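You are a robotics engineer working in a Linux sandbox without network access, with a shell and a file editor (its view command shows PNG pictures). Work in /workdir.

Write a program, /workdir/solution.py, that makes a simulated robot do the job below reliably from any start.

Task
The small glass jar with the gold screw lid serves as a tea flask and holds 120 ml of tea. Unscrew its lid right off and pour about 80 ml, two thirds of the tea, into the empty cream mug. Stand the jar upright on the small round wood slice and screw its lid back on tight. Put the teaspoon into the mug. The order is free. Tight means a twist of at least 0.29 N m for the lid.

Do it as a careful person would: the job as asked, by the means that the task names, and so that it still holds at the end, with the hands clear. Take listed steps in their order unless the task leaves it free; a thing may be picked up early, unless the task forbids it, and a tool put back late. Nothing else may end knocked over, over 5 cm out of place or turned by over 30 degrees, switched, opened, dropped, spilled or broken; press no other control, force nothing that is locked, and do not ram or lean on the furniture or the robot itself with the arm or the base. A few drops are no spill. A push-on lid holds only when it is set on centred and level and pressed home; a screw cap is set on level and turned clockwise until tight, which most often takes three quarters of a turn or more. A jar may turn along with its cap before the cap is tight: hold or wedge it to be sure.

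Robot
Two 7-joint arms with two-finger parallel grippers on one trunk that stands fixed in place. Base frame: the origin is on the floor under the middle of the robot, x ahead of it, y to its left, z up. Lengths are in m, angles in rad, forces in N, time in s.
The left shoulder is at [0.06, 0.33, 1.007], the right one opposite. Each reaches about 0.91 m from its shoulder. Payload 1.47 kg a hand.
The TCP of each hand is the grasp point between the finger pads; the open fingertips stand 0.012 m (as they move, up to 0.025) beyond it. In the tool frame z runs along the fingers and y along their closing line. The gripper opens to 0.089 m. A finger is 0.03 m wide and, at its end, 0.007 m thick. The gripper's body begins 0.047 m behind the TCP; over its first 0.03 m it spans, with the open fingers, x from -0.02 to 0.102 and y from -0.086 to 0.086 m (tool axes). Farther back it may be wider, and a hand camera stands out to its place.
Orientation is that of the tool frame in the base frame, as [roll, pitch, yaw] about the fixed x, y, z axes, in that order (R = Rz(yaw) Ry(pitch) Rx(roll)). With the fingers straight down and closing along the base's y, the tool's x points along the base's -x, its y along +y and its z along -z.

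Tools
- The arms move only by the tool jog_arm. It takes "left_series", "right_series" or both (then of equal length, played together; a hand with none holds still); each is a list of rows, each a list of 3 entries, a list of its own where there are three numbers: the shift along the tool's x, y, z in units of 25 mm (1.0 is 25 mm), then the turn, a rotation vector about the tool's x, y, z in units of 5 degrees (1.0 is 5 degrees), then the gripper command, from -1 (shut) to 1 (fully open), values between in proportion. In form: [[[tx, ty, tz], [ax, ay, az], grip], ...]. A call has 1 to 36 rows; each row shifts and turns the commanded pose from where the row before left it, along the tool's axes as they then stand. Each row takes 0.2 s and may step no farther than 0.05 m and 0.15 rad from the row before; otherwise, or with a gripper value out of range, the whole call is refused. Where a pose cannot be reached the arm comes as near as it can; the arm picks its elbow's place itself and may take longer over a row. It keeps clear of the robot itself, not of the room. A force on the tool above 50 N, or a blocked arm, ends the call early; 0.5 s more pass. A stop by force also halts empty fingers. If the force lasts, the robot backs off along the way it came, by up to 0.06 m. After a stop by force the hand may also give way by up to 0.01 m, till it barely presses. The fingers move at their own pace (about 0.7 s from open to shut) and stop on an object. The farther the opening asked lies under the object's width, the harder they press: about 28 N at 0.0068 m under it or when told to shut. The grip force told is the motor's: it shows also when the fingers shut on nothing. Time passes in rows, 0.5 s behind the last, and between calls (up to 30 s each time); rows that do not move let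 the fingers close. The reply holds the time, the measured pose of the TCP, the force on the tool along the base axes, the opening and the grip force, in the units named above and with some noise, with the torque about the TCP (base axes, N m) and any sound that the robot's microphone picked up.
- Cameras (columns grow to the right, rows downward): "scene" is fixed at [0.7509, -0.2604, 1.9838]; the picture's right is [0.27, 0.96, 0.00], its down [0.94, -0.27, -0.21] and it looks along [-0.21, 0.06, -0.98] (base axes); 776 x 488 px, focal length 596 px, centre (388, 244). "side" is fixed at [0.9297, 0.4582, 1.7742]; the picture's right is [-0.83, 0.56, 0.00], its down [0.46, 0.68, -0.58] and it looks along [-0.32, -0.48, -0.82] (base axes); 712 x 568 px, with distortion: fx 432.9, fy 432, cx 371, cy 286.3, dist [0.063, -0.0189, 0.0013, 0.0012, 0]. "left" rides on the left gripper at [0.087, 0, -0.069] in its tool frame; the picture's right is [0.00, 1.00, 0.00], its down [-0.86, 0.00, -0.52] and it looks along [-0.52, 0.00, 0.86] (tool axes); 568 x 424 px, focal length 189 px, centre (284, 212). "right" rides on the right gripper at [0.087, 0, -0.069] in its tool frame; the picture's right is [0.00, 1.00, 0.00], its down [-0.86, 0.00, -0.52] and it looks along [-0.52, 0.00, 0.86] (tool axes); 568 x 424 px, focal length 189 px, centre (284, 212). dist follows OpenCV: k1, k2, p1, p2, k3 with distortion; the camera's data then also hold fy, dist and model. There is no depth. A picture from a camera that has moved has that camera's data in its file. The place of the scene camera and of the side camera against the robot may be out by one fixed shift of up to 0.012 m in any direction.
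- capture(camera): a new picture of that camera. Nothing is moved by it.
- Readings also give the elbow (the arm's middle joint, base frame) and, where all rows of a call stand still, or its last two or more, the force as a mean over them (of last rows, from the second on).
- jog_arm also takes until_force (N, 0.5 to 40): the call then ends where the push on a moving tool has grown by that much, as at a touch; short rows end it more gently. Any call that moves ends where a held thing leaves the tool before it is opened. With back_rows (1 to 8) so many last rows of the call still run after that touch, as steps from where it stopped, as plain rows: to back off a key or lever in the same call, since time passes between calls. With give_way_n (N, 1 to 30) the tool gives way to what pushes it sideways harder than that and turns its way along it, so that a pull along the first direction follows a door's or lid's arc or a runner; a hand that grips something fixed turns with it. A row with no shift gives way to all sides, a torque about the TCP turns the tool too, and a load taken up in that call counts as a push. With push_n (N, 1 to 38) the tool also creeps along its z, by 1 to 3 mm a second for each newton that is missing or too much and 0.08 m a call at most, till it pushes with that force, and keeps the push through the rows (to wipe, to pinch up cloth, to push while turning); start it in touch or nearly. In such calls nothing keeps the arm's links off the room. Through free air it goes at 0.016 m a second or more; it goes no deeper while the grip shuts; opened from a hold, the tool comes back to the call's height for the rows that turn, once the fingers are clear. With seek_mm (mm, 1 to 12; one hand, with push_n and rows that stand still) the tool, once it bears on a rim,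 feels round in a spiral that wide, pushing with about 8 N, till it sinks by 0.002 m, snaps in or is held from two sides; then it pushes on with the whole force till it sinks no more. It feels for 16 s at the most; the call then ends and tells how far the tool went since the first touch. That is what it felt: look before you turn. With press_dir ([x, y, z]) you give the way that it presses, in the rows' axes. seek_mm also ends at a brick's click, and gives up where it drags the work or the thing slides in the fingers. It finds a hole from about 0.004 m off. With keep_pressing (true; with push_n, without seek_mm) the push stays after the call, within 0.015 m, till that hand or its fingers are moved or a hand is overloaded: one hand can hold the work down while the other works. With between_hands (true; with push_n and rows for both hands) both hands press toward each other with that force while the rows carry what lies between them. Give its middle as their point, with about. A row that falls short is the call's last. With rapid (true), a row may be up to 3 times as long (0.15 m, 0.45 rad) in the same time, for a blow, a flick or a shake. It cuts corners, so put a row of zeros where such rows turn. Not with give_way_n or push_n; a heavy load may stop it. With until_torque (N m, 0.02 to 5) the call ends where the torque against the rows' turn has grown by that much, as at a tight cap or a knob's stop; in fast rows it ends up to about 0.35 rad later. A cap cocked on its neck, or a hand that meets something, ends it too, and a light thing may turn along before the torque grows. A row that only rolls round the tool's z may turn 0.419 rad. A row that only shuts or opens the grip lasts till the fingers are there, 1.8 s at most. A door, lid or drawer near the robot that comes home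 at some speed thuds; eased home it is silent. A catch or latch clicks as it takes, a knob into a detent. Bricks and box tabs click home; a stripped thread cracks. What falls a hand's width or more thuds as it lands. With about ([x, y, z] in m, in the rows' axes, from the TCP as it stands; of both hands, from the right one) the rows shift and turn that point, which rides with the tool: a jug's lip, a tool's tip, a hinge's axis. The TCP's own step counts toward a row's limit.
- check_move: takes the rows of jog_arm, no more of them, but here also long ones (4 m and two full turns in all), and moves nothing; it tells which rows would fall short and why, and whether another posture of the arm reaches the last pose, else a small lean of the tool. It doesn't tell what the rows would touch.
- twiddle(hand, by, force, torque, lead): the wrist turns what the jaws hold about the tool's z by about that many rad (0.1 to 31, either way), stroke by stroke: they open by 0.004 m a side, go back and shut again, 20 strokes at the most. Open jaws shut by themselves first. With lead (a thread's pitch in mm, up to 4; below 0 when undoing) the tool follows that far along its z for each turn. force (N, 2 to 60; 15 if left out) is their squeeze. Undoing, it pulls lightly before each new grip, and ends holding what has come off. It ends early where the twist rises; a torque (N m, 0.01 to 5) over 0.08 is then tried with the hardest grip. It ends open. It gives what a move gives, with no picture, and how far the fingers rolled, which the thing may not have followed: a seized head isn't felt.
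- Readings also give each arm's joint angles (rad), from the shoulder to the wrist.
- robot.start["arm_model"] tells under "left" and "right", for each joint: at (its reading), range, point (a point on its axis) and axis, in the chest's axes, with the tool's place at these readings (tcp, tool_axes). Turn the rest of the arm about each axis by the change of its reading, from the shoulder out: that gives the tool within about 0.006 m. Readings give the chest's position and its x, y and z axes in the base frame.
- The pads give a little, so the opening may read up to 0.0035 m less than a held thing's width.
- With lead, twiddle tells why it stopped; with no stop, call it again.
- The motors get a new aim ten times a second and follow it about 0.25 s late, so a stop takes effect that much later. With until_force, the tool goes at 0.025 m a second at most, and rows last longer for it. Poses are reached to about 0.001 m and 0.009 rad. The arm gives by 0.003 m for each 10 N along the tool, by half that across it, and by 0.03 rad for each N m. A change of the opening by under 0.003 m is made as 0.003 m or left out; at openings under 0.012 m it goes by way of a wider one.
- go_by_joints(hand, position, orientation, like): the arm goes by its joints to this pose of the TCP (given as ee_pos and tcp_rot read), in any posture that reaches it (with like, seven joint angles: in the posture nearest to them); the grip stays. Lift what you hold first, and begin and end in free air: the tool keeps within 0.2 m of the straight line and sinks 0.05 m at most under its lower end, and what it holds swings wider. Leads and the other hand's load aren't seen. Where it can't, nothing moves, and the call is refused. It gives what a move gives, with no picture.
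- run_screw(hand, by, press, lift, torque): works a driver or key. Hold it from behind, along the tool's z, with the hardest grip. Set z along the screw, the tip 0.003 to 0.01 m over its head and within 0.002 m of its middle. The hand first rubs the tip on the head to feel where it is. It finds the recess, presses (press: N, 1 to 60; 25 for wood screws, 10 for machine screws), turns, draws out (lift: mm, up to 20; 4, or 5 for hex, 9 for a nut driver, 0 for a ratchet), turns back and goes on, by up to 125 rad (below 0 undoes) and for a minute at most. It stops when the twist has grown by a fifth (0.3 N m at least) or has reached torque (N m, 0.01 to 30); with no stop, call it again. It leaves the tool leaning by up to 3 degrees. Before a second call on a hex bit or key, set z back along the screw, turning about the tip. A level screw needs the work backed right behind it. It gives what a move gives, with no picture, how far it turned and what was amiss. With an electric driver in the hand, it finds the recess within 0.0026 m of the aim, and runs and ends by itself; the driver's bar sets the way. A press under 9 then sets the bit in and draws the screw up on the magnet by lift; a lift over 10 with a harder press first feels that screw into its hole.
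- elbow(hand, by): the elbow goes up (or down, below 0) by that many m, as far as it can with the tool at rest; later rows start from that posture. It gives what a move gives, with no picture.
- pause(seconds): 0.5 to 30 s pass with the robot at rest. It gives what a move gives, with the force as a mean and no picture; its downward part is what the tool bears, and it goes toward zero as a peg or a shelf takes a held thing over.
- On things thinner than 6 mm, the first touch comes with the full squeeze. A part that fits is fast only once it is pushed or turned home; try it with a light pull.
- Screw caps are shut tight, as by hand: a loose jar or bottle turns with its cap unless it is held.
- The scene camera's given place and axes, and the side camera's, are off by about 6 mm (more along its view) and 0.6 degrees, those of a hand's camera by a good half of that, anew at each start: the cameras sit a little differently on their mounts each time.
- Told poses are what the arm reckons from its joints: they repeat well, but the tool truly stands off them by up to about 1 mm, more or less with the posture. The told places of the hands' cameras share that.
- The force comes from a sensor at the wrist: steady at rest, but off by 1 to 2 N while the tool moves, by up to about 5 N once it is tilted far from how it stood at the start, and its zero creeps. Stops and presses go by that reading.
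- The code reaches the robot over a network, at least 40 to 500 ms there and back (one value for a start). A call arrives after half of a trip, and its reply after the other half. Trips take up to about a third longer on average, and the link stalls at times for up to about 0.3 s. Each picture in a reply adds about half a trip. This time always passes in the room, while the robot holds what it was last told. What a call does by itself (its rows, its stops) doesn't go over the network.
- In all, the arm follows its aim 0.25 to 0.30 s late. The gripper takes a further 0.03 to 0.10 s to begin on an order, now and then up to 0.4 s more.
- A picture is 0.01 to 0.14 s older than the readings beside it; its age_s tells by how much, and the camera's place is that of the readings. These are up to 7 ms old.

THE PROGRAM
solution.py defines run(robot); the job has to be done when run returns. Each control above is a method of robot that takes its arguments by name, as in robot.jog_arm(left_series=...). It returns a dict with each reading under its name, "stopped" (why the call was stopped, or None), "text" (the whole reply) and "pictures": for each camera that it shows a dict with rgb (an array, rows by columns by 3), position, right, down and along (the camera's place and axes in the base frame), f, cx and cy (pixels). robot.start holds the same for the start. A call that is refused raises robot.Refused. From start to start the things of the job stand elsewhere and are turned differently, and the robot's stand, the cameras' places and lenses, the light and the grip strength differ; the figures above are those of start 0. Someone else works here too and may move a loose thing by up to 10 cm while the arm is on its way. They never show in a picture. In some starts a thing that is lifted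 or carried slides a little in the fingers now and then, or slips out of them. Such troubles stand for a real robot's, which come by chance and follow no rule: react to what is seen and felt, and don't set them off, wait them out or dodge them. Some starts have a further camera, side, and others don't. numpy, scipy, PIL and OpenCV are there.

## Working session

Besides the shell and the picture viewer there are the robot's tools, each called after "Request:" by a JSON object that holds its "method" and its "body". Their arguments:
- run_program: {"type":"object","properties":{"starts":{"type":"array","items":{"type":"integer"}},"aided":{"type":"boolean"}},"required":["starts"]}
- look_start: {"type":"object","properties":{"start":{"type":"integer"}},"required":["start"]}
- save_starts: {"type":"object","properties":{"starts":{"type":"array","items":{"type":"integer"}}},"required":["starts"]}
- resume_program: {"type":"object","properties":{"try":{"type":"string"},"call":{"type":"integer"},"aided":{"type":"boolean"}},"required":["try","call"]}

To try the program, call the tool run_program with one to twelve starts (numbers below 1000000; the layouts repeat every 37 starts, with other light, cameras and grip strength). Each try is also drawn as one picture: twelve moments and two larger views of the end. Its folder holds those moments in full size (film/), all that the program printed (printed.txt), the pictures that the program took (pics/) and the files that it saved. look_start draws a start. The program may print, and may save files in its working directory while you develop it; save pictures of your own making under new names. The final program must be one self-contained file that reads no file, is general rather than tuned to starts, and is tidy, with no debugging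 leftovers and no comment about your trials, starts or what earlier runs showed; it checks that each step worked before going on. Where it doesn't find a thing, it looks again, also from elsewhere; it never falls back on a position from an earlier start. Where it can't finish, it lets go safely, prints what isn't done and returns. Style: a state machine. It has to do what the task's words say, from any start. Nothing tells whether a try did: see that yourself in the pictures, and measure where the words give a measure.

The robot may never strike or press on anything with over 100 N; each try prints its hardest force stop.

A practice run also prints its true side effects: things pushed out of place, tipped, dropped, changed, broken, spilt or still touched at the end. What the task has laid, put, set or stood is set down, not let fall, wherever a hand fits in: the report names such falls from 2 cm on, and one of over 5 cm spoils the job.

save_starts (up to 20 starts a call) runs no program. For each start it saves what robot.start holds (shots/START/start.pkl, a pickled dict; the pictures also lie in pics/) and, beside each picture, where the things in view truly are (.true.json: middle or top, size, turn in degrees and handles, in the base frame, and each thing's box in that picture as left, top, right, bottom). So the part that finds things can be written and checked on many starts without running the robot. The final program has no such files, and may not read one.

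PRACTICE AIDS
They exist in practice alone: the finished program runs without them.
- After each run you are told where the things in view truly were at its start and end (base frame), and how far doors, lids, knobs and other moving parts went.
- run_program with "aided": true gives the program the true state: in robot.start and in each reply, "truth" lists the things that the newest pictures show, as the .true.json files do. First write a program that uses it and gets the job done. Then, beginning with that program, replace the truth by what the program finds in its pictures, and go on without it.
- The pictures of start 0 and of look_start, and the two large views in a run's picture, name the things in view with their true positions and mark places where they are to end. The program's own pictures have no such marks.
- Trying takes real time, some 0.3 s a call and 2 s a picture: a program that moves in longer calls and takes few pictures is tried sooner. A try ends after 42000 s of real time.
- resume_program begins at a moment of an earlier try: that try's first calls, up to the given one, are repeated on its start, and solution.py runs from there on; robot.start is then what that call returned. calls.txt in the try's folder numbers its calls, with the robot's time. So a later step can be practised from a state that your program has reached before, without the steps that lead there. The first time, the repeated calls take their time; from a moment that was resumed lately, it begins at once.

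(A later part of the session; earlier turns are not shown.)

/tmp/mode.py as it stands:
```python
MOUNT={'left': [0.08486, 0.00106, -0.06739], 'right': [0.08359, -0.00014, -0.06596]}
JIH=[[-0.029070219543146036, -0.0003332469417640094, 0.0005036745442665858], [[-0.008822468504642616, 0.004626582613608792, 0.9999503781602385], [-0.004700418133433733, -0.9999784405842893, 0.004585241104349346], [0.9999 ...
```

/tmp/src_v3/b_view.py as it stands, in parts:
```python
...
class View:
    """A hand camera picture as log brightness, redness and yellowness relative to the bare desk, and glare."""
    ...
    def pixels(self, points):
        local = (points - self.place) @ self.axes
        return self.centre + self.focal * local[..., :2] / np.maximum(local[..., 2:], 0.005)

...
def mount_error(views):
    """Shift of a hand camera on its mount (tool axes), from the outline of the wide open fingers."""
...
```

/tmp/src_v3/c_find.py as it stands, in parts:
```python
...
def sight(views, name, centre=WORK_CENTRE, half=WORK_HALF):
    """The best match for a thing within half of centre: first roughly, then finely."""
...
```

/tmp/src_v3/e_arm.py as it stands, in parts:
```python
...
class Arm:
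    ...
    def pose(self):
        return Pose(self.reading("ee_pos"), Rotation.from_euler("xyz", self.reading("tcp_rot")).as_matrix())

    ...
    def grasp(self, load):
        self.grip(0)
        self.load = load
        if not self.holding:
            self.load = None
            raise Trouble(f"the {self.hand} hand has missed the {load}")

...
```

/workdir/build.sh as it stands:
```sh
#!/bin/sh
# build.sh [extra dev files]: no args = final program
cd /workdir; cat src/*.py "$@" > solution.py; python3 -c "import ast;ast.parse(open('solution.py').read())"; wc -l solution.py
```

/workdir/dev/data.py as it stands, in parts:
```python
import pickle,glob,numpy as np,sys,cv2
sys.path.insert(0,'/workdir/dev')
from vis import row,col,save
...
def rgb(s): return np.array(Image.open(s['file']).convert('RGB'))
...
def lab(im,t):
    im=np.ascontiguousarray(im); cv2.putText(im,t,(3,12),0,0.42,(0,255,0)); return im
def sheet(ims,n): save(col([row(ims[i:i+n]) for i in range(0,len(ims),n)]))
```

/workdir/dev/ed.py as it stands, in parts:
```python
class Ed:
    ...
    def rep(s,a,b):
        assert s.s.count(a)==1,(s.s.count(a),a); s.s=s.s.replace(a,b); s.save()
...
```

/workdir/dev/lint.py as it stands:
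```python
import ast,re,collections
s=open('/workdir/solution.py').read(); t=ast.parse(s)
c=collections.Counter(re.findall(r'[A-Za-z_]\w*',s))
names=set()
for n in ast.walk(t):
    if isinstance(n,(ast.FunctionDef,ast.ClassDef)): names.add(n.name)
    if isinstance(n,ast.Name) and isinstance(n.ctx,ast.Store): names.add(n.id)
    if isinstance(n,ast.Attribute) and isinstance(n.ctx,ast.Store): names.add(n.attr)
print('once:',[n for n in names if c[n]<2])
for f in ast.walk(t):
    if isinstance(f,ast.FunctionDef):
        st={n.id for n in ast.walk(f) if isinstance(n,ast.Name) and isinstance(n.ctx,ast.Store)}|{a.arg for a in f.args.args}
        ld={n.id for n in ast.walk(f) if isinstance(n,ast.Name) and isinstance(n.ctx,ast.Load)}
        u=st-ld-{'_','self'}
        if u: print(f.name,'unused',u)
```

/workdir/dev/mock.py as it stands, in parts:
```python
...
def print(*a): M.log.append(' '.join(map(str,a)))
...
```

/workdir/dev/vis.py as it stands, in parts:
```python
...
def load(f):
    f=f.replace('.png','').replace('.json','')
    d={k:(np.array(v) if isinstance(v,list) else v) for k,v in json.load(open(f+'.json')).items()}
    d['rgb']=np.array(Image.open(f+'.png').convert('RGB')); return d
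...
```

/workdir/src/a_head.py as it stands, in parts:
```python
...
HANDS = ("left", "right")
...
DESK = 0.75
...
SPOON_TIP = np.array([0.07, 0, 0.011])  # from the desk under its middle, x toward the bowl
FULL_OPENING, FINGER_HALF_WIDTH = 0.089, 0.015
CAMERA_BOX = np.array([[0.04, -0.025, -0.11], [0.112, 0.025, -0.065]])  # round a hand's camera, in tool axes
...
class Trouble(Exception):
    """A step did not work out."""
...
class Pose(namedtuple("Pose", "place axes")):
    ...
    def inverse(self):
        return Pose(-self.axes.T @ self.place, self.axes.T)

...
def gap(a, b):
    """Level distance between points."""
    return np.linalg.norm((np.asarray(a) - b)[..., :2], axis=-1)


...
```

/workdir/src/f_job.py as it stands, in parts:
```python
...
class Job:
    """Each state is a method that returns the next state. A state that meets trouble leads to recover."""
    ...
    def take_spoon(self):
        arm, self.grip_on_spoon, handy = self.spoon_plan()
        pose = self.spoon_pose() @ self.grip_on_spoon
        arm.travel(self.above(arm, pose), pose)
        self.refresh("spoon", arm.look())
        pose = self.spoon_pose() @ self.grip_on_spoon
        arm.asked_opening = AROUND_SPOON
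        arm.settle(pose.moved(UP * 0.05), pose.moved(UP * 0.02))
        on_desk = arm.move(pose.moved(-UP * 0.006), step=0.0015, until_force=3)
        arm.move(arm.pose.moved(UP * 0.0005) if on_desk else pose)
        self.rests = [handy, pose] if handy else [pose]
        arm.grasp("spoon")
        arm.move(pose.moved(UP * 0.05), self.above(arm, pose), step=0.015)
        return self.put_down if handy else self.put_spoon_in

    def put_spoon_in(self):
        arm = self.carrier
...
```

```bash
cd /workdir && for f in $(grep -lE "put_spoon_in go_.* w 0\.00[23]" runs/0[123]*/log.txt); do echo -n "$f: "; grep -E "(take_spoon|put_spoon_in) (jog|go_)|Trouble|spoon_in_mug|The job|Not done" $f | sed -E 's/^[^a-z]*([a-z])[a-z_]+ .* w ([0-9.]+) .*/\1\2/' | uniq | cut -c1-60 | tr '\n' ' '; echo; done; echo; grep -hE "take_spoon jog . 1  .* w 0\.0[01]" runs/0[123]*/log.txt | sed -E 's/.* w ([0-9.]+) ([0-9.]+).*/\1 \2/' | awk '$2>5{printf "%.3f\n",$1}' | sort | uniq -c | tr '\n' ';'; sed -n 1,150p src/c_find.py | grep -n "^def \|^[A-Z_]* = " ; sed -n '/^def sight_spoon/,/^$/p;/^def find_spoon/,/^def /p' src/c_find.py | head -50
```

```text
runs/020_start34/log.txt: t0.0889 t0.022 t0.0073 t0.0 Trouble in take_spoon: the spoon has slipped out of the left t0.0884 t0.0216 t0.0029 t0.0 Trouble in take_spoon: the spoon has slipped out of the left t0.0889 t0.0216 t0.0211 t0.0073 t0.0029 p0.0029 p0.018 p0.0889    SIGHT spoon_in_mug 0.81 The job is done. 
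runs/024_start30/log.txt: Trouble in approach_mug: INJECTED drop Trouble in fetch_lid: the lid has not been found Trouble in unscrew: the lid is still on its thread Trouble in stand_jar: the jar is not where it was Trouble in take_jar: the jar has not been found t0.0888 t0.0216 t0.0 Trouble in take_spoon: the left hand has missed the spoon t0.0888 t0.0216 t0.008 p0.0027 p0.0181 p0.0888    SIGHT spoon_in_mug 0.76 Not done: standing the jar on the wood slice. 
runs/029_start13/log.txt: Trouble in take_jar: a place is out of the right hand's reac Trouble in take_back: the fingers met something beside the j t0.0887 t0.0218 t0.0085 t0.0 Trouble in take_spoon: the spoon has slipped out of the left t0.0887 t0.0218 t0.0085 t0.0027 p0.0027 p0.018 p0.0887    SIGHT spoon_in_mug 0.66 Not done: standing the jar on the wood slice. 
runs/030_start5/log.txt: Trouble in set_lid_on: INJECTED skew Trouble in stand_jar: INJECTED tip Trouble in right_jar: the fallen jar has not been found t0.0889 t0.0215 t0.007 t0.0 Trouble in take_spoon: the spoon has slipped out of the left t0.0889 t0.0215 t0.007 t0.0889 t0.0215 t0.0082 t0.0 Trouble in take_spoon: the spoon has slipped out of the righ t0.0889 t0.0215 t0.0066 t0.0 Trouble in take_spoon: the spoon has slipped out of the righ t0.0889 t0.0215 t0.0066 t0.0031 p0.0031 p0.0179 p0.0889    SIGHT spoon_in_mug 0.68 Not done: standing the jar on the wood slice. 

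      1 0.003;      1 0.006;     22 0.007;     62 0.008;     11 0.009;4:ROUND_TOPS = {"jar": Top(0.0285, LID_TOP, (0.30, 0.75)), "lid": Top(0.0285, LID_HEIGHT, (0.30, 0.75)),
8:SURE_FIT = {"jar": 0.56, "lid": 0.62, "slice": 0.72, "mug": 0.62, "spoon": 0.62, "fallen jar": 0.55}
12:def patch(centre, half, step, z=0.0):
18:def spread(values, kernel):
23:def mean_under(values, mask):
27:def ramp(values, low, high):
31:def within(values, limits):
35:def colouring(image):
40:def is_washed_out(view, place):
44:def tinted_like(image, top):
48:def blend(views, points, features):
58:def edge_field(layers, step):
64:def narrow_peaks(values, width):
70:def peak(fit, feet, heading=0.0):
75:def match_round(views, top, centre, half, step):
96:def match_spoon(views, centre, half, step, headings):
127:def match_fallen_jar(views, centre, half, step, headings):
149:def sight(views, name, centre=WORK_CENTRE, half=WORK_HALF):
```

Request:
{"method": "save_starts", "body": {"starts": [3723]}}

```text
shots/3723: start.pkl, pics/000_scene.true.json, pics/000_right.true.json, pics/000_left.true.json, pics/000_side.true.json
```

```bash
cd /workdir && cat > /tmp/e5.py <<'EOF'
import sys; sys.path.insert(0,'/workdir/dev')
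from ed import Ed
e=Ed('f_job.py')
e.rep('''        arm.grasp("spoon")
''','''        arm.grasp("spoon")
        if abs(arm.width - SPOON_HANDLE_WIDTH) > 0.003:
            arm.load = None
            raise Trouble("the fingers are not on the spoon's handle")
''')
e=Ed('a_head.py'); e.rep('FULL_OPENING, FINGER_HALF_WIDTH =','SPOON_HANDLE_WIDTH = 0.008\nFULL_OPENING, FINGER_HALF_WIDTH =')
EOF
python3 /tmp/e5.py; sed -n '9,10p;96,125p;149,165p' src/c_find.py; cat > /tmp/k1.py <<'EOF'
exec(open('/workdir/dev/data.py').read())
import json,types
st=pickle.load(open('/workdir/shots/3723/start.pkl','rb')); job=Job(types.SimpleNamespace(start=st))
def cp(p): return Pose(np.array(p['position']),np.column_stack([p['right'],p['down'],p['along']]))
cam={a.hand:a.pose.inverse()@cp(st['pictures'][a.hand]) for a in job.arms}; M={h:cam[h].place for h in HANDS}
def V(f):
    h=f.split('_')[-1][:-4]; p=json.load(open(f[:-3]+'json')); p['rgb']=np.array(Image.open(f).convert('RGB'))
    v=View(p,cp(p)@cam[h].inverse(),0.089,M[h]); v.rgb=p['rgb']; v.f=f.split('/')[-1]; return v
fs=[f for f in sorted(glob.glob('/workdir/runs/045_start3723/pics/*.png')) if f.endswith(('left.png','right.png'))][2:]
M={'left':M['left']+mount_error([V(f) for f in fs[:2]]),'right':M['right']+mount_error([V(f) for f in fs[2:4]])}
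vs=[V(f) for f in fs if 172<int(f.split('/')[-1][:3])<240]; T=np.array([0.752,0.079,DESK])
if __name__=='__main__':
    vs.sort(key=lambda v:gap(v.place,T)); ims=[]
    for v in vs[:5]:
        s=sight([v],'spoon',T,0.03); c=v.pixels(T).astype(int)
        ims.append(lab(cv2.resize(v.rgb[max(c[1]-60,0):c[1]+60,max(c[0]-60,0):c[0]+60],(240,240)),'%s %.2f'%(v.f,s.fit)))
    print(sight(vs,'spoon'),sight(vs,'spoon',T,0.03)); sheet(ims,5)
EOF
python3 /tmp/k1.py
```

```text
Sighting = namedtuple("Sighting", "fit place heading")

def match_spoon(views, centre, half, step, headings):
    """How well, where and at which heading (toward the bowl) bright metal has the teaspoon's shape.

    Its handle may hang over the desk's front edge.
    """
    def features(image):
        light = image[..., 0]
        grey = 1 - ramp(colouring(image), 0.18, 0.28)
        glint = narrow_peaks(light, 0.008 / step)
        broad, thin = (np.maximum(glint, narrow_peaks(-light, width / step)) for width in (0.04, 0.016))
        busy = np.max([1 - grey, ramp(broad, 0.2, 0.5), ramp(thin, 0.06, 0.2), ramp(-light, 0.6, 0.9)], axis=0)
        return grey * ramp(broad, 0.1, 0.35), grey * ramp(thin, 0.04, 0.18), busy

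    points = patch(centre, np.add(half, 0.09), step, DESK)
    broad, thin, busy, seen = blend(views, points + UP * 0.009, features)
    bare = cv2.erode(np.float32(seen & (busy < 0.5)), np.ones((int(0.007 / step), int(0.03 / step))))
    overhang = points[np.argmax(bare.sum(1) > 0.3 * seen.sum(1)), 0, 0] - points[..., 0]
    busy = np.where(overhang > 0, np.minimum(busy, 0.2), busy)
    offsets = patch([0, 0], 0.09, step)
    sightings = []
    for heading in headings:
        along, across = offsets @ toward(heading), np.abs(offsets @ toward(heading + 90))
        off_bowl = (np.hypot((along - 0.048) / 0.022, across / 0.0145) - 1) * 0.0145
        off_handle = np.maximum(across - 0.003 + 0.02 * along, np.abs(along + 0.023) - 0.047)
        flank = (np.abs(np.minimum(off_bowl, off_handle) - 0.01) < 0.004) * np.where(along < 0.025, 3, 1)
        bowl, handle = mean_under(broad, off_bowl < 0), mean_under(thin, off_handle < 0)
        fit = np.sqrt(np.maximum(bowl * handle, 0)) - mean_under(busy + 0.5 * ~seen, flank)
        sightings.append(peak(fit * (overhang < 0.025 * toward(heading)[0] - 0.012), points, heading))
    return max(sightings, key=lambda sighting: sighting.fit)

def sight(views, name, centre=WORK_CENTRE, half=WORK_HALF):
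    """The best match for a thing within half of centre: first roughly, then finely."""
    if name in ROUND_TOPS:
        rough = match_round(views, ROUND_TOPS[name], centre, half, 0.002)
        fine = match_round(views, ROUND_TOPS[name], rough.place, 0.004, 0.0007)
    else:
        match = match_spoon if name == "spoon" else match_fallen_jar
        rough = match(views, centre, half, 0.002, np.arange(0, 360, 6))
        fine = match(views, rough.place, 0.004, 0.001, rough.heading + np.arange(-6, 7, 1.5))
    return fine._replace(fit=rough.fit)


def handle_heading(views, mug):
    """Direction in which a narrow cream bar stands off the mug."""
    headings = np.arange(0, 360, 5)
    bars = mug + UP * (MUG_HEIGHT - 0.015) + toward(headings)[:, None] * np.linspace(0.046, 0.068, 8)[:, None]
    aside = toward(headings + 90)[:, None] * 0.013
Sighting(fit=np.float64(0.4271382254256742), place=array([0.948, 0.26 , 0.75 ]), heading=np.float64(289.5)) Sighting(fit=np.float64(0.356386467319024), place=array([0.753, 0.079, 0.75 ]), heading=np.float64(16.5))
```

View /tmp/m.png

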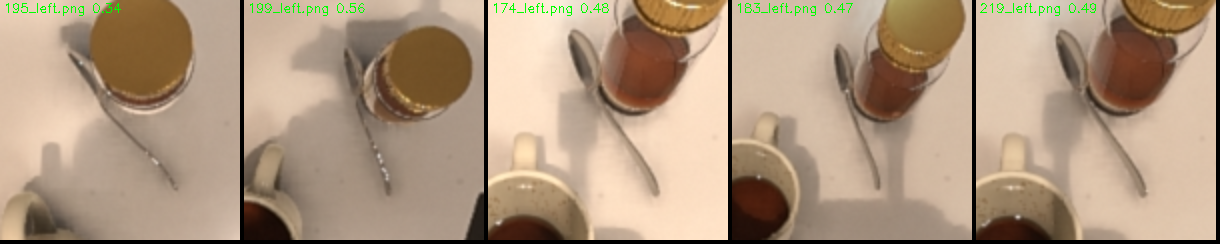

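```bash
cd /workdir && ./build.sh && python3 dev/lint.py && cp solution.py /tmp/final_v4.py && rm -rf /tmp/src_v4 && cp -r src /tmp/src_v4
```

```text
1635 solution.py
once: ['__missing__', '__matmul__']
```

Request:
{"method": "run_program", "body": {"starts": [3723,5550,5551,5552,5553,5554,5555,5556,5557,5558,5559,5586]}}

```text
start 3723: the program ran to its end; ended at 280 s after 145 calls; force stops 0; side effects: none; picture: runs/048_start3723/film.png
truly, at the start (base frame, m): button jar middle [0.618, 0.021, 0.794], turned -105.0 degrees; mug middle [0.675, 0.171, 0.797], turned -15.0 degrees; birch slice middle [0.782, 0.053, 0.754], turned 43.0 degrees; teaspoon middle [0.595, 0.459, 0.757], turned -91.0 degrees; lid middle [0.618, 0.021, 0.834], turned -105.0 degrees
truly, at the end (base frame, m): button jar middle [0.782, 0.05, 0.802], turned -133.0 degrees; mug middle [0.675, 0.171, 0.797], turned -15.0 degrees; birch slice middle [0.782, 0.053, 0.754], turned 43.0 degrees; teaspoon middle [0.676, 0.171, 0.819], turned 161.0 degrees; bead dish middle [0.705, -0.409, 0.77], turned -90.0 degrees; plywood plaque middle [0.83, 0.61, 0.752], turned -87.0 degrees
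truly, parts that move: planner front cover turns from -2 (shut) to 190 (open) degrees: 184.8 at the start, 184.8 to 184.8 on the way, 184.8 at the end; planner back cover turns from 0 (shut) to 190 (open) degrees: 184.8 at the start, 184.8 to 184.8 on the way, 184.8 at the end
The mug holds about 82 ml of the jar's 120 ml.
The lid is on by 263 degrees, with a twist of 0.53 N m.
The job is done.

start 5550: the program ran to its end; ended at 253 s after 142 calls; force stops 0; side effects: none; picture: runs/048_start5550/film.png
truly, at the start (base frame, m): button jar middle [0.797, -0.242, 0.794], turned 166.0 degrees; mug middle [0.729, 0.051, 0.797], turned 161.0 degrees; birch slice middle [0.76, -0.125, 0.754], turned 101.0 degrees; teaspoon middle [0.774, 0.35, 0.757], turned 73.0 degrees
truly, at the end (base frame, m): button jar middle [0.76, -0.125, 0.802], turned 177.0 degrees; mug middle [0.729, 0.051, 0.797], turned 161.0 degrees; birch slice middle [0.76, -0.125, 0.754], turned 101.0 degrees; teaspoon middle [0.763, 0.038, 0.819], turned 159.0 degrees; bead dish middle [0.705, -0.472, 0.77], turned -90.0 degrees; lid middle [0.76, -0.125, 0.842], turned -135.0 degrees; plywood plaque middle [0.83, 0.56, 0.752], turned -87.0 degrees; plywood gift tag middle [0.826, 0.665, 0.752], turned -109.0 degrees
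truly, parts that move: planner back cover turns from 0 (shut) to 190 (open) degrees: 184.8 at the start, 184.8 to 184.8 on the way, 184.8 at the end; planner front cover turns from -2 (shut) to 190 (open) degrees: 184.8 at the start, 184.8 to 184.8 on the way, 184.8 at the end
The mug holds about 82 ml of the jar's 122 ml.
The lid is on by 262 degrees, with a twist of 0.49 N m.
The job is done.

start 5551: the program ran to its end; ended at 302 s after 171 calls; force stops 0; side effects: none; picture: runs/048_start5551/film.png
truly, at the start (base frame, m): button jar middle [0.615, 0.116, 0.794], turned -146.0 degrees; mug middle [0.819, 0.39, 0.797], turned 74.0 degrees; birch slice middle [0.763, -0.063, 0.754], turned -125.0 degrees; teaspoon middle [0.645, 0.276, 0.757], turned 169.0 degrees; lid middle [0.615, 0.116, 0.834], turned -146.0 degrees
truly, at the end (base frame, m): button jar middle [0.766, -0.065, 0.802], turned -177.0 degrees; mug middle [0.819, 0.39, 0.797], turned 74.0 degrees; birch slice middle [0.763, -0.063, 0.754], turned -125.0 degrees; teaspoon middle [0.835, 0.373, 0.82], turned -177.0 degrees; bead dish middle [0.705, -0.271, 0.77], turned -90.0 degrees; plywood plaque middle [0.83, 0.61, 0.752], turned -87.0 degrees; lid middle [0.766, -0.065, 0.842], turned -127.0 degrees
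truly, parts that move: planner back cover turns from 0 (shut) to 190 (open) degrees: 184.8 at the start, 184.8 to 184.8 on the way, 184.8 at the end; planner front cover turns from -2 (shut) to 190 (open) degrees: 184.8 at the start, 184.8 to 184.8 on the way, 184.8 at the end
The mug holds about 82 ml of the jar's 121 ml.
The lid is on by 265 degrees, with a twist of 0.55 N m.
Trouble in take_spoon: the left hand has missed the spoon
The job is done.

start 5552: the program ran to its end; ended at 266 s after 144 calls; force stops 0; side effects: none; picture: runs/048_start5552/film.png
truly, at the start (base frame, m): button jar middle [0.643, -0.218, 0.794], turned 94.0 degrees; mug middle [0.807, 0.108, 0.797], turned -83.0 degrees; birch slice middle [0.823, -0.107, 0.754], turned 139.0 degrees; teaspoon middle [0.686, 0.336, 0.757], turned -131.0 degrees; lid middle [0.643, -0.218, 0.834], turned 94.0 degrees
truly, at the end (base frame, m): button jar middle [0.823, -0.107, 0.802], turned 77.0 degrees; mug middle [0.807, 0.108, 0.797], turned -83.0 degrees; birch slice middle [0.823, -0.107, 0.754], turned 139.0 degrees; teaspoon middle [0.823, 0.122, 0.819], turned 164.0 degrees; bead dish middle [0.705, -0.508, 0.77], turned -90.0 degrees; plywood plaque middle [0.83, 0.51, 0.752], turned -87.0 degrees; plywood gift tag middle [0.826, 0.615, 0.752], turned -109.0 degrees; lid middle [0.823, -0.107, 0.842], turned 120.0 degrees
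truly, parts that move: planner back cover turns from 0 (shut) to 190 (open) degrees: 184.8 at the start, 184.8 to 184.8 on the way, 184.8 at the end; planner front cover turns from -2 (shut) to 190 (open) degrees: 184.8 at the start, 184.8 to 184.8 on the way, 184.8 at the end
The mug holds about 82 ml of the jar's 121 ml.
The lid is on by 265 degrees, with a twist of 0.50 N m.
The job is done.

start 5553: the program ran to its end; ended at 345 s after 195 calls; force stops 0; side effects: none; picture: runs/048_start5553/film.png
truly, at the start (base frame, m): button jar middle [0.804, -0.336, 0.794], turned 24.0 degrees; mug middle [0.828, -0.158, 0.797], turned 125.0 degrees; birch slice middle [0.67, -0.233, 0.754], turned -74.0 degrees; teaspoon middle [0.759, 0.122, 0.757], turned -179.0 degrees
truly, at the end (base frame, m): button jar middle [0.671, -0.233, 0.802], turned 57.0 degrees; mug middle [0.828, -0.158, 0.797], turned 125.0 degrees; birch slice middle [0.67, -0.233, 0.754], turned -74.0 degrees; teaspoon middle [0.856, -0.179, 0.819], turned 168.0 degrees; lid middle [0.671, -0.233, 0.842], turned 102.0 degrees; bead dish middle [0.755, -0.573, 0.77], turned -90.0 degrees; plywood plaque middle [0.88, 0.56, 0.752], turned -87.0 degrees
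truly, parts that move: planner back cover turns from 0 (shut) to 190 (open) degrees: 184.8 at the start, 184.8 to 184.8 on the way, 184.8 at the end; planner front cover turns from -2 (shut) to 190 (open) degrees: 184.8 at the start, 184.8 to 184.8 on the way, 184.8 at the end
The mug holds about 76 ml of the jar's 121 ml.
The lid is on by 266 degrees, with a twist of 0.54 N m.
The job is done.

start 5554: the program ran to its end; ended at 396 s after 220 calls; force stops 0; side effects: none; picture: runs/048_start5554/film.png
truly, at the start (base frame, m): button jar middle [0.799, -0.181, 0.794], turned 17.0 degrees; mug middle [0.644, 0.176, 0.797], turned 105.0 degrees; birch slice middle [0.742, 0.254, 0.754], turned 85.0 degrees; teaspoon middle [0.722, 0.345, 0.757], turned -5.0 degrees
truly, at the end (base frame, m): button jar middle [0.741, 0.254, 0.802], turned 82.0 degrees; mug middle [0.644, 0.176, 0.797], turned 105.0 degrees; birch slice middle [0.742, 0.254, 0.754], turned 85.0 degrees; teaspoon middle [0.663, 0.152, 0.819], turned -175.0 degrees; bead dish middle [0.705, -0.343, 0.77], turned -90.0 degrees; lid middle [0.741, 0.254, 0.842], turned 130.0 degrees; plywood plaque middle [0.83, 0.56, 0.752], turned -87.0 degrees; plywood gift tag middle [0.826, 0.665, 0.752], turned -109.0 degrees
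truly, parts that move: planner back cover turns from 0 (shut) to 190 (open) degrees: 184.8 at the start, 184.8 to 184.8 on the way, 184.8 at the end; planner front cover turns from -2 (shut) to 190 (open) degrees: 184.8 at the start, 184.8 to 184.8 on the way, 184.8 at the end
Trouble in take_jar: the jar has slipped out of the right hand
Trouble in take_jar: the jar has slipped out of the right hand
The mug holds about 79 ml of the jar's 122 ml.
The lid is on by 266 degrees, with a twist of 0.54 N m.
The job is done.

start 5555: the program ran to its end; ended at 404 s after 219 calls; force stops 0; side effects: none; picture: runs/048_start5555/film.png
truly, at the start (base frame, m): button jar middle [0.761, -0.463, 0.794], turned -85.0 degrees; mug middle [0.839, -0.199, 0.797], turned -123.0 degrees; birch slice middle [0.75, -0.363, 0.754], turned -61.0 degrees; teaspoon middle [0.742, 0.174, 0.757], turned -18.0 degrees
truly, at the end (base frame, m): button jar middle [0.75, -0.363, 0.802], turned -76.0 degrees; mug middle [0.839, -0.199, 0.797], turned -123.0 degrees; birch slice middle [0.75, -0.363, 0.754], turned -61.0 degrees; teaspoon middle [0.869, -0.181, 0.82], turned -177.0 degrees; lid middle [0.75, -0.363, 0.842], turned -32.0 degrees; bead dish middle [0.755, -0.605, 0.77], turned -90.0 degrees; plywood plaque middle [0.88, 0.56, 0.752], turned -87.0 degrees
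truly, parts that move: planner back cover turns from 0 (shut) to 190 (open) degrees: 184.8 at the start, 184.8 to 184.8 on the way, 184.8 at the end; planner front cover turns from -2 (shut) to 190 (open) degrees: 184.8 at the start, 184.8 to 184.8 on the way, 184.8 at the end
The mug holds about 84 ml of the jar's 120 ml.
The lid is on by 266 degrees, with a twist of 0.55 N m.
The job is done.

start 5556: the program ran to its end; ended at 254 s after 143 calls; force stops 0; side effects: none; picture: runs/048_start5556/film.png
truly, at the start (base frame, m): button jar middle [0.698, -0.156, 0.794], turned 39.0 degrees; mug middle [0.804, 0.079, 0.797], turned -73.0 degrees; birch slice middle [0.674, 0.01, 0.754], turned -165.0 degrees; teaspoon middle [0.695, 0.471, 0.757], turned 37.0 degrees; bead dish middle [0.657, -0.46, 0.77], turned -90.0 degrees
truly, at the end (base frame, m): button jar middle [0.677, 0.011, 0.802], turned 45.0 degrees; mug middle [0.804, 0.079, 0.797], turned -73.0 degrees; birch slice middle [0.674, 0.01, 0.754], turned -165.0 degrees; teaspoon middle [0.817, 0.09, 0.819], turned 160.0 degrees; bead dish middle [0.657, -0.46, 0.77], turned -90.0 degrees; plywood plaque middle [0.83, 0.61, 0.752], turned -87.0 degrees
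truly, parts that move: planner back cover turns from 0 (shut) to 190 (open) degrees: 184.8 at the start, 184.8 to 184.8 on the way, 184.8 at the end; planner front cover turns from -2 (shut) to 190 (open) degrees: 184.8 at the start, 184.8 to 184.8 on the way, 184.8 at the end
The mug holds about 80 ml of the jar's 122 ml.
The lid is on by 266 degrees, with a twist of 0.53 N m.
The job is done.

start 5557: the program ran to its end; ended at 245 s after 144 calls; force stops 0; side effects: none; picture: runs/048_start5557/film.png
truly, at the start (base frame, m): button jar middle [0.761, -0.448, 0.794], turned -103.0 degrees; mug middle [0.68, -0.122, 0.797], turned -163.0 degrees; birch slice middle [0.74, -0.312, 0.754], turned 41.0 degrees; teaspoon middle [0.582, 0.165, 0.757], turned -166.0 degrees; lid middle [0.761, -0.448, 0.834], turned -103.0 degrees; bead dish middle [0.655, -0.631, 0.77], turned -90.0 degrees
truly, at the end (base frame, m): button jar middle [0.739, -0.313, 0.802], turned -89.0 degrees; mug middle [0.68, -0.122, 0.797], turned -163.0 degrees; birch slice middle [0.74, -0.312, 0.754], turned 41.0 degrees; teaspoon middle [0.71, -0.125, 0.818], turned 145.0 degrees; lid middle [0.739, -0.313, 0.842], turned -43.0 degrees; bead dish middle [0.655, -0.631, 0.77], turned -90.0 degrees
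truly, parts that move: planner front cover turns from -2 (shut) to 190 (open) degrees: 184.8 at the start, 184.8 to 184.8 on the way, 184.8 at the end; planner back cover turns from 0 (shut) to 190 (open) degrees: 184.8 at the start, 184.8 to 184.8 on the way, 184.8 at the end
The mug holds about 79 ml of the jar's 122 ml.
The lid is on by 265 degrees, with a twist of 0.52 N m.
The job is done.

start 5558: the program ran to its end; ended at 279 s after 143 calls; force stops 0; side effects: none; picture: runs/048_start5558/film.png
truly, at the start (base frame, m): button jar middle [0.729, -0.244, 0.794], turned -17.0 degrees; mug middle [0.812, 0.153, 0.797], turned -148.0 degrees; birch slice middle [0.776, -0.043, 0.754], turned 49.0 degrees; teaspoon middle [0.779, 0.413, 0.757], turned 70.0 degrees
truly, at the end (base frame, m): button jar middle [0.775, -0.042, 0.802], turned -18.0 degrees; mug middle [0.812, 0.153, 0.797], turned -148.0 degrees; birch slice middle [0.776, -0.043, 0.754], turned 49.0 degrees; teaspoon middle [0.844, 0.159, 0.819], turned 166.0 degrees; bead dish middle [0.755, -0.408, 0.77], turned -90.0 degrees; plywood plaque middle [0.88, 0.61, 0.752], turned -87.0 degrees
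truly, parts that move: planner back cover turns from 0 (shut) to 190 (open) degrees: 184.8 at the start, 184.8 to 184.8 on the way, 184.8 at the end; planner front cover turns from -2 (shut) to 190 (open) degrees: 184.8 at the start, 184.8 to 184.8 on the way, 184.8 at the end
The mug holds about 80 ml of the jar's 122 ml.
The lid is on by 262 degrees, with a twist of 0.48 N m.
The job is done.

start 5559: the program ran to its end; ended at 280 s after 145 calls; force stops 0; side effects: none; picture: runs/048_start5559/film.png
truly, at the start (base frame, m): button jar middle [0.562, -0.306, 0.794], turned -177.0 degrees; mug middle [0.718, 0.02, 0.797], turned 160.0 degrees; birch slice middle [0.59, -0.134, 0.754], turned -49.0 degrees; teaspoon middle [0.695, 0.198, 0.757], turned -48.0 degrees; lid middle [0.562, -0.306, 0.834], turned -177.0 degrees
truly, at the end (base frame, m): button jar middle [0.59, -0.134, 0.802], turned -160.0 degrees; mug middle [0.718, 0.02, 0.797], turned 160.0 degrees; birch slice middle [0.59, -0.134, 0.754], turned -49.0 degrees; teaspoon middle [0.752, 0.006, 0.819], turned 155.0 degrees; bead dish middle [0.655, -0.502, 0.77], turned -90.0 degrees; lid middle [0.59, -0.134, 0.842], turned -115.0 degrees; plywood plaque middle [0.78, 0.51, 0.752], turned -87.0 degrees; plywood gift tag middle [0.776, 0.615, 0.752], turned -109.0 degrees; glue brush middle [0.91, 0.43, 0.755], turned -4.0 degrees; plywood gift tag middle [0.788, 0.715, 0.752], turned -95.0 degrees
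truly, parts that move: planner back cover turns from 0 (shut) to 190 (open) degrees: 184.8 at the start, 184.8 to 184.8 on the way, 184.8 at the end; planner front cover turns from -2 (shut) to 190 (open) degrees: 184.8 at the start, 184.8 to 184.8 on the way, 184.8 at the end
The mug holds about 84 ml of the jar's 119 ml.
The lid is on by 264 degrees, with a twist of 0.50 N m.
The job is done.

start 5586: the program ran to its end; ended at 340 s after 167 calls; force stops 0; side effects: none; picture: runs/048_start5586/film.png
truly, at the start (base frame, m): button jar middle [0.737, -0.13, 0.794], turned -91.0 degrees; mug middle [0.717, 0.155, 0.797], turned 151.0 degrees; birch slice middle [0.748, 0.006, 0.754], turned 16.0 degrees; teaspoon middle [0.687, 0.503, 0.757], turned 12.0 degrees
truly, at the end (base frame, m): button jar middle [0.751, 0.002, 0.802], turned -89.0 degrees; mug middle [0.717, 0.155, 0.797], turned 151.0 degrees; birch slice middle [0.748, 0.006, 0.754], turned 16.0 degrees; teaspoon middle [0.752, 0.141, 0.82], turned 165.0 degrees; bead dish middle [0.705, -0.42, 0.77], turned -90.0 degrees; plywood plaque middle [0.83, 0.56, 0.752], turned -87.0 degrees; plywood gift tag middle [0.826, 0.665, 0.752], turned -109.0 degrees
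truly, parts that move: planner back cover turns from 0 (shut) to 190 (open) degrees: 184.8 at the start, 184.8 to 184.8 on the way, 184.8 at the end; planner front cover turns from -2 (shut) to 190 (open) degrees: 184.8 at the start, 184.8 to 184.8 on the way, 184.8 at the end; top left pedestal drawer slides from 0 (shut) to 393 (open) mm: 0 at the start, 0 to 0 on the way, 0 at the end; second left pedestal drawer slides from 0 (shut) to 393 (open) mm: 0 at the start, 0 to 0 on the way, 0 at the end
The mug holds about 82 ml of the jar's 119 ml.
The lid is on by 266 degrees, with a twist of 0.53 N m.
Trouble in take_spoon: the left hand has missed the spoon
The job is done.
```

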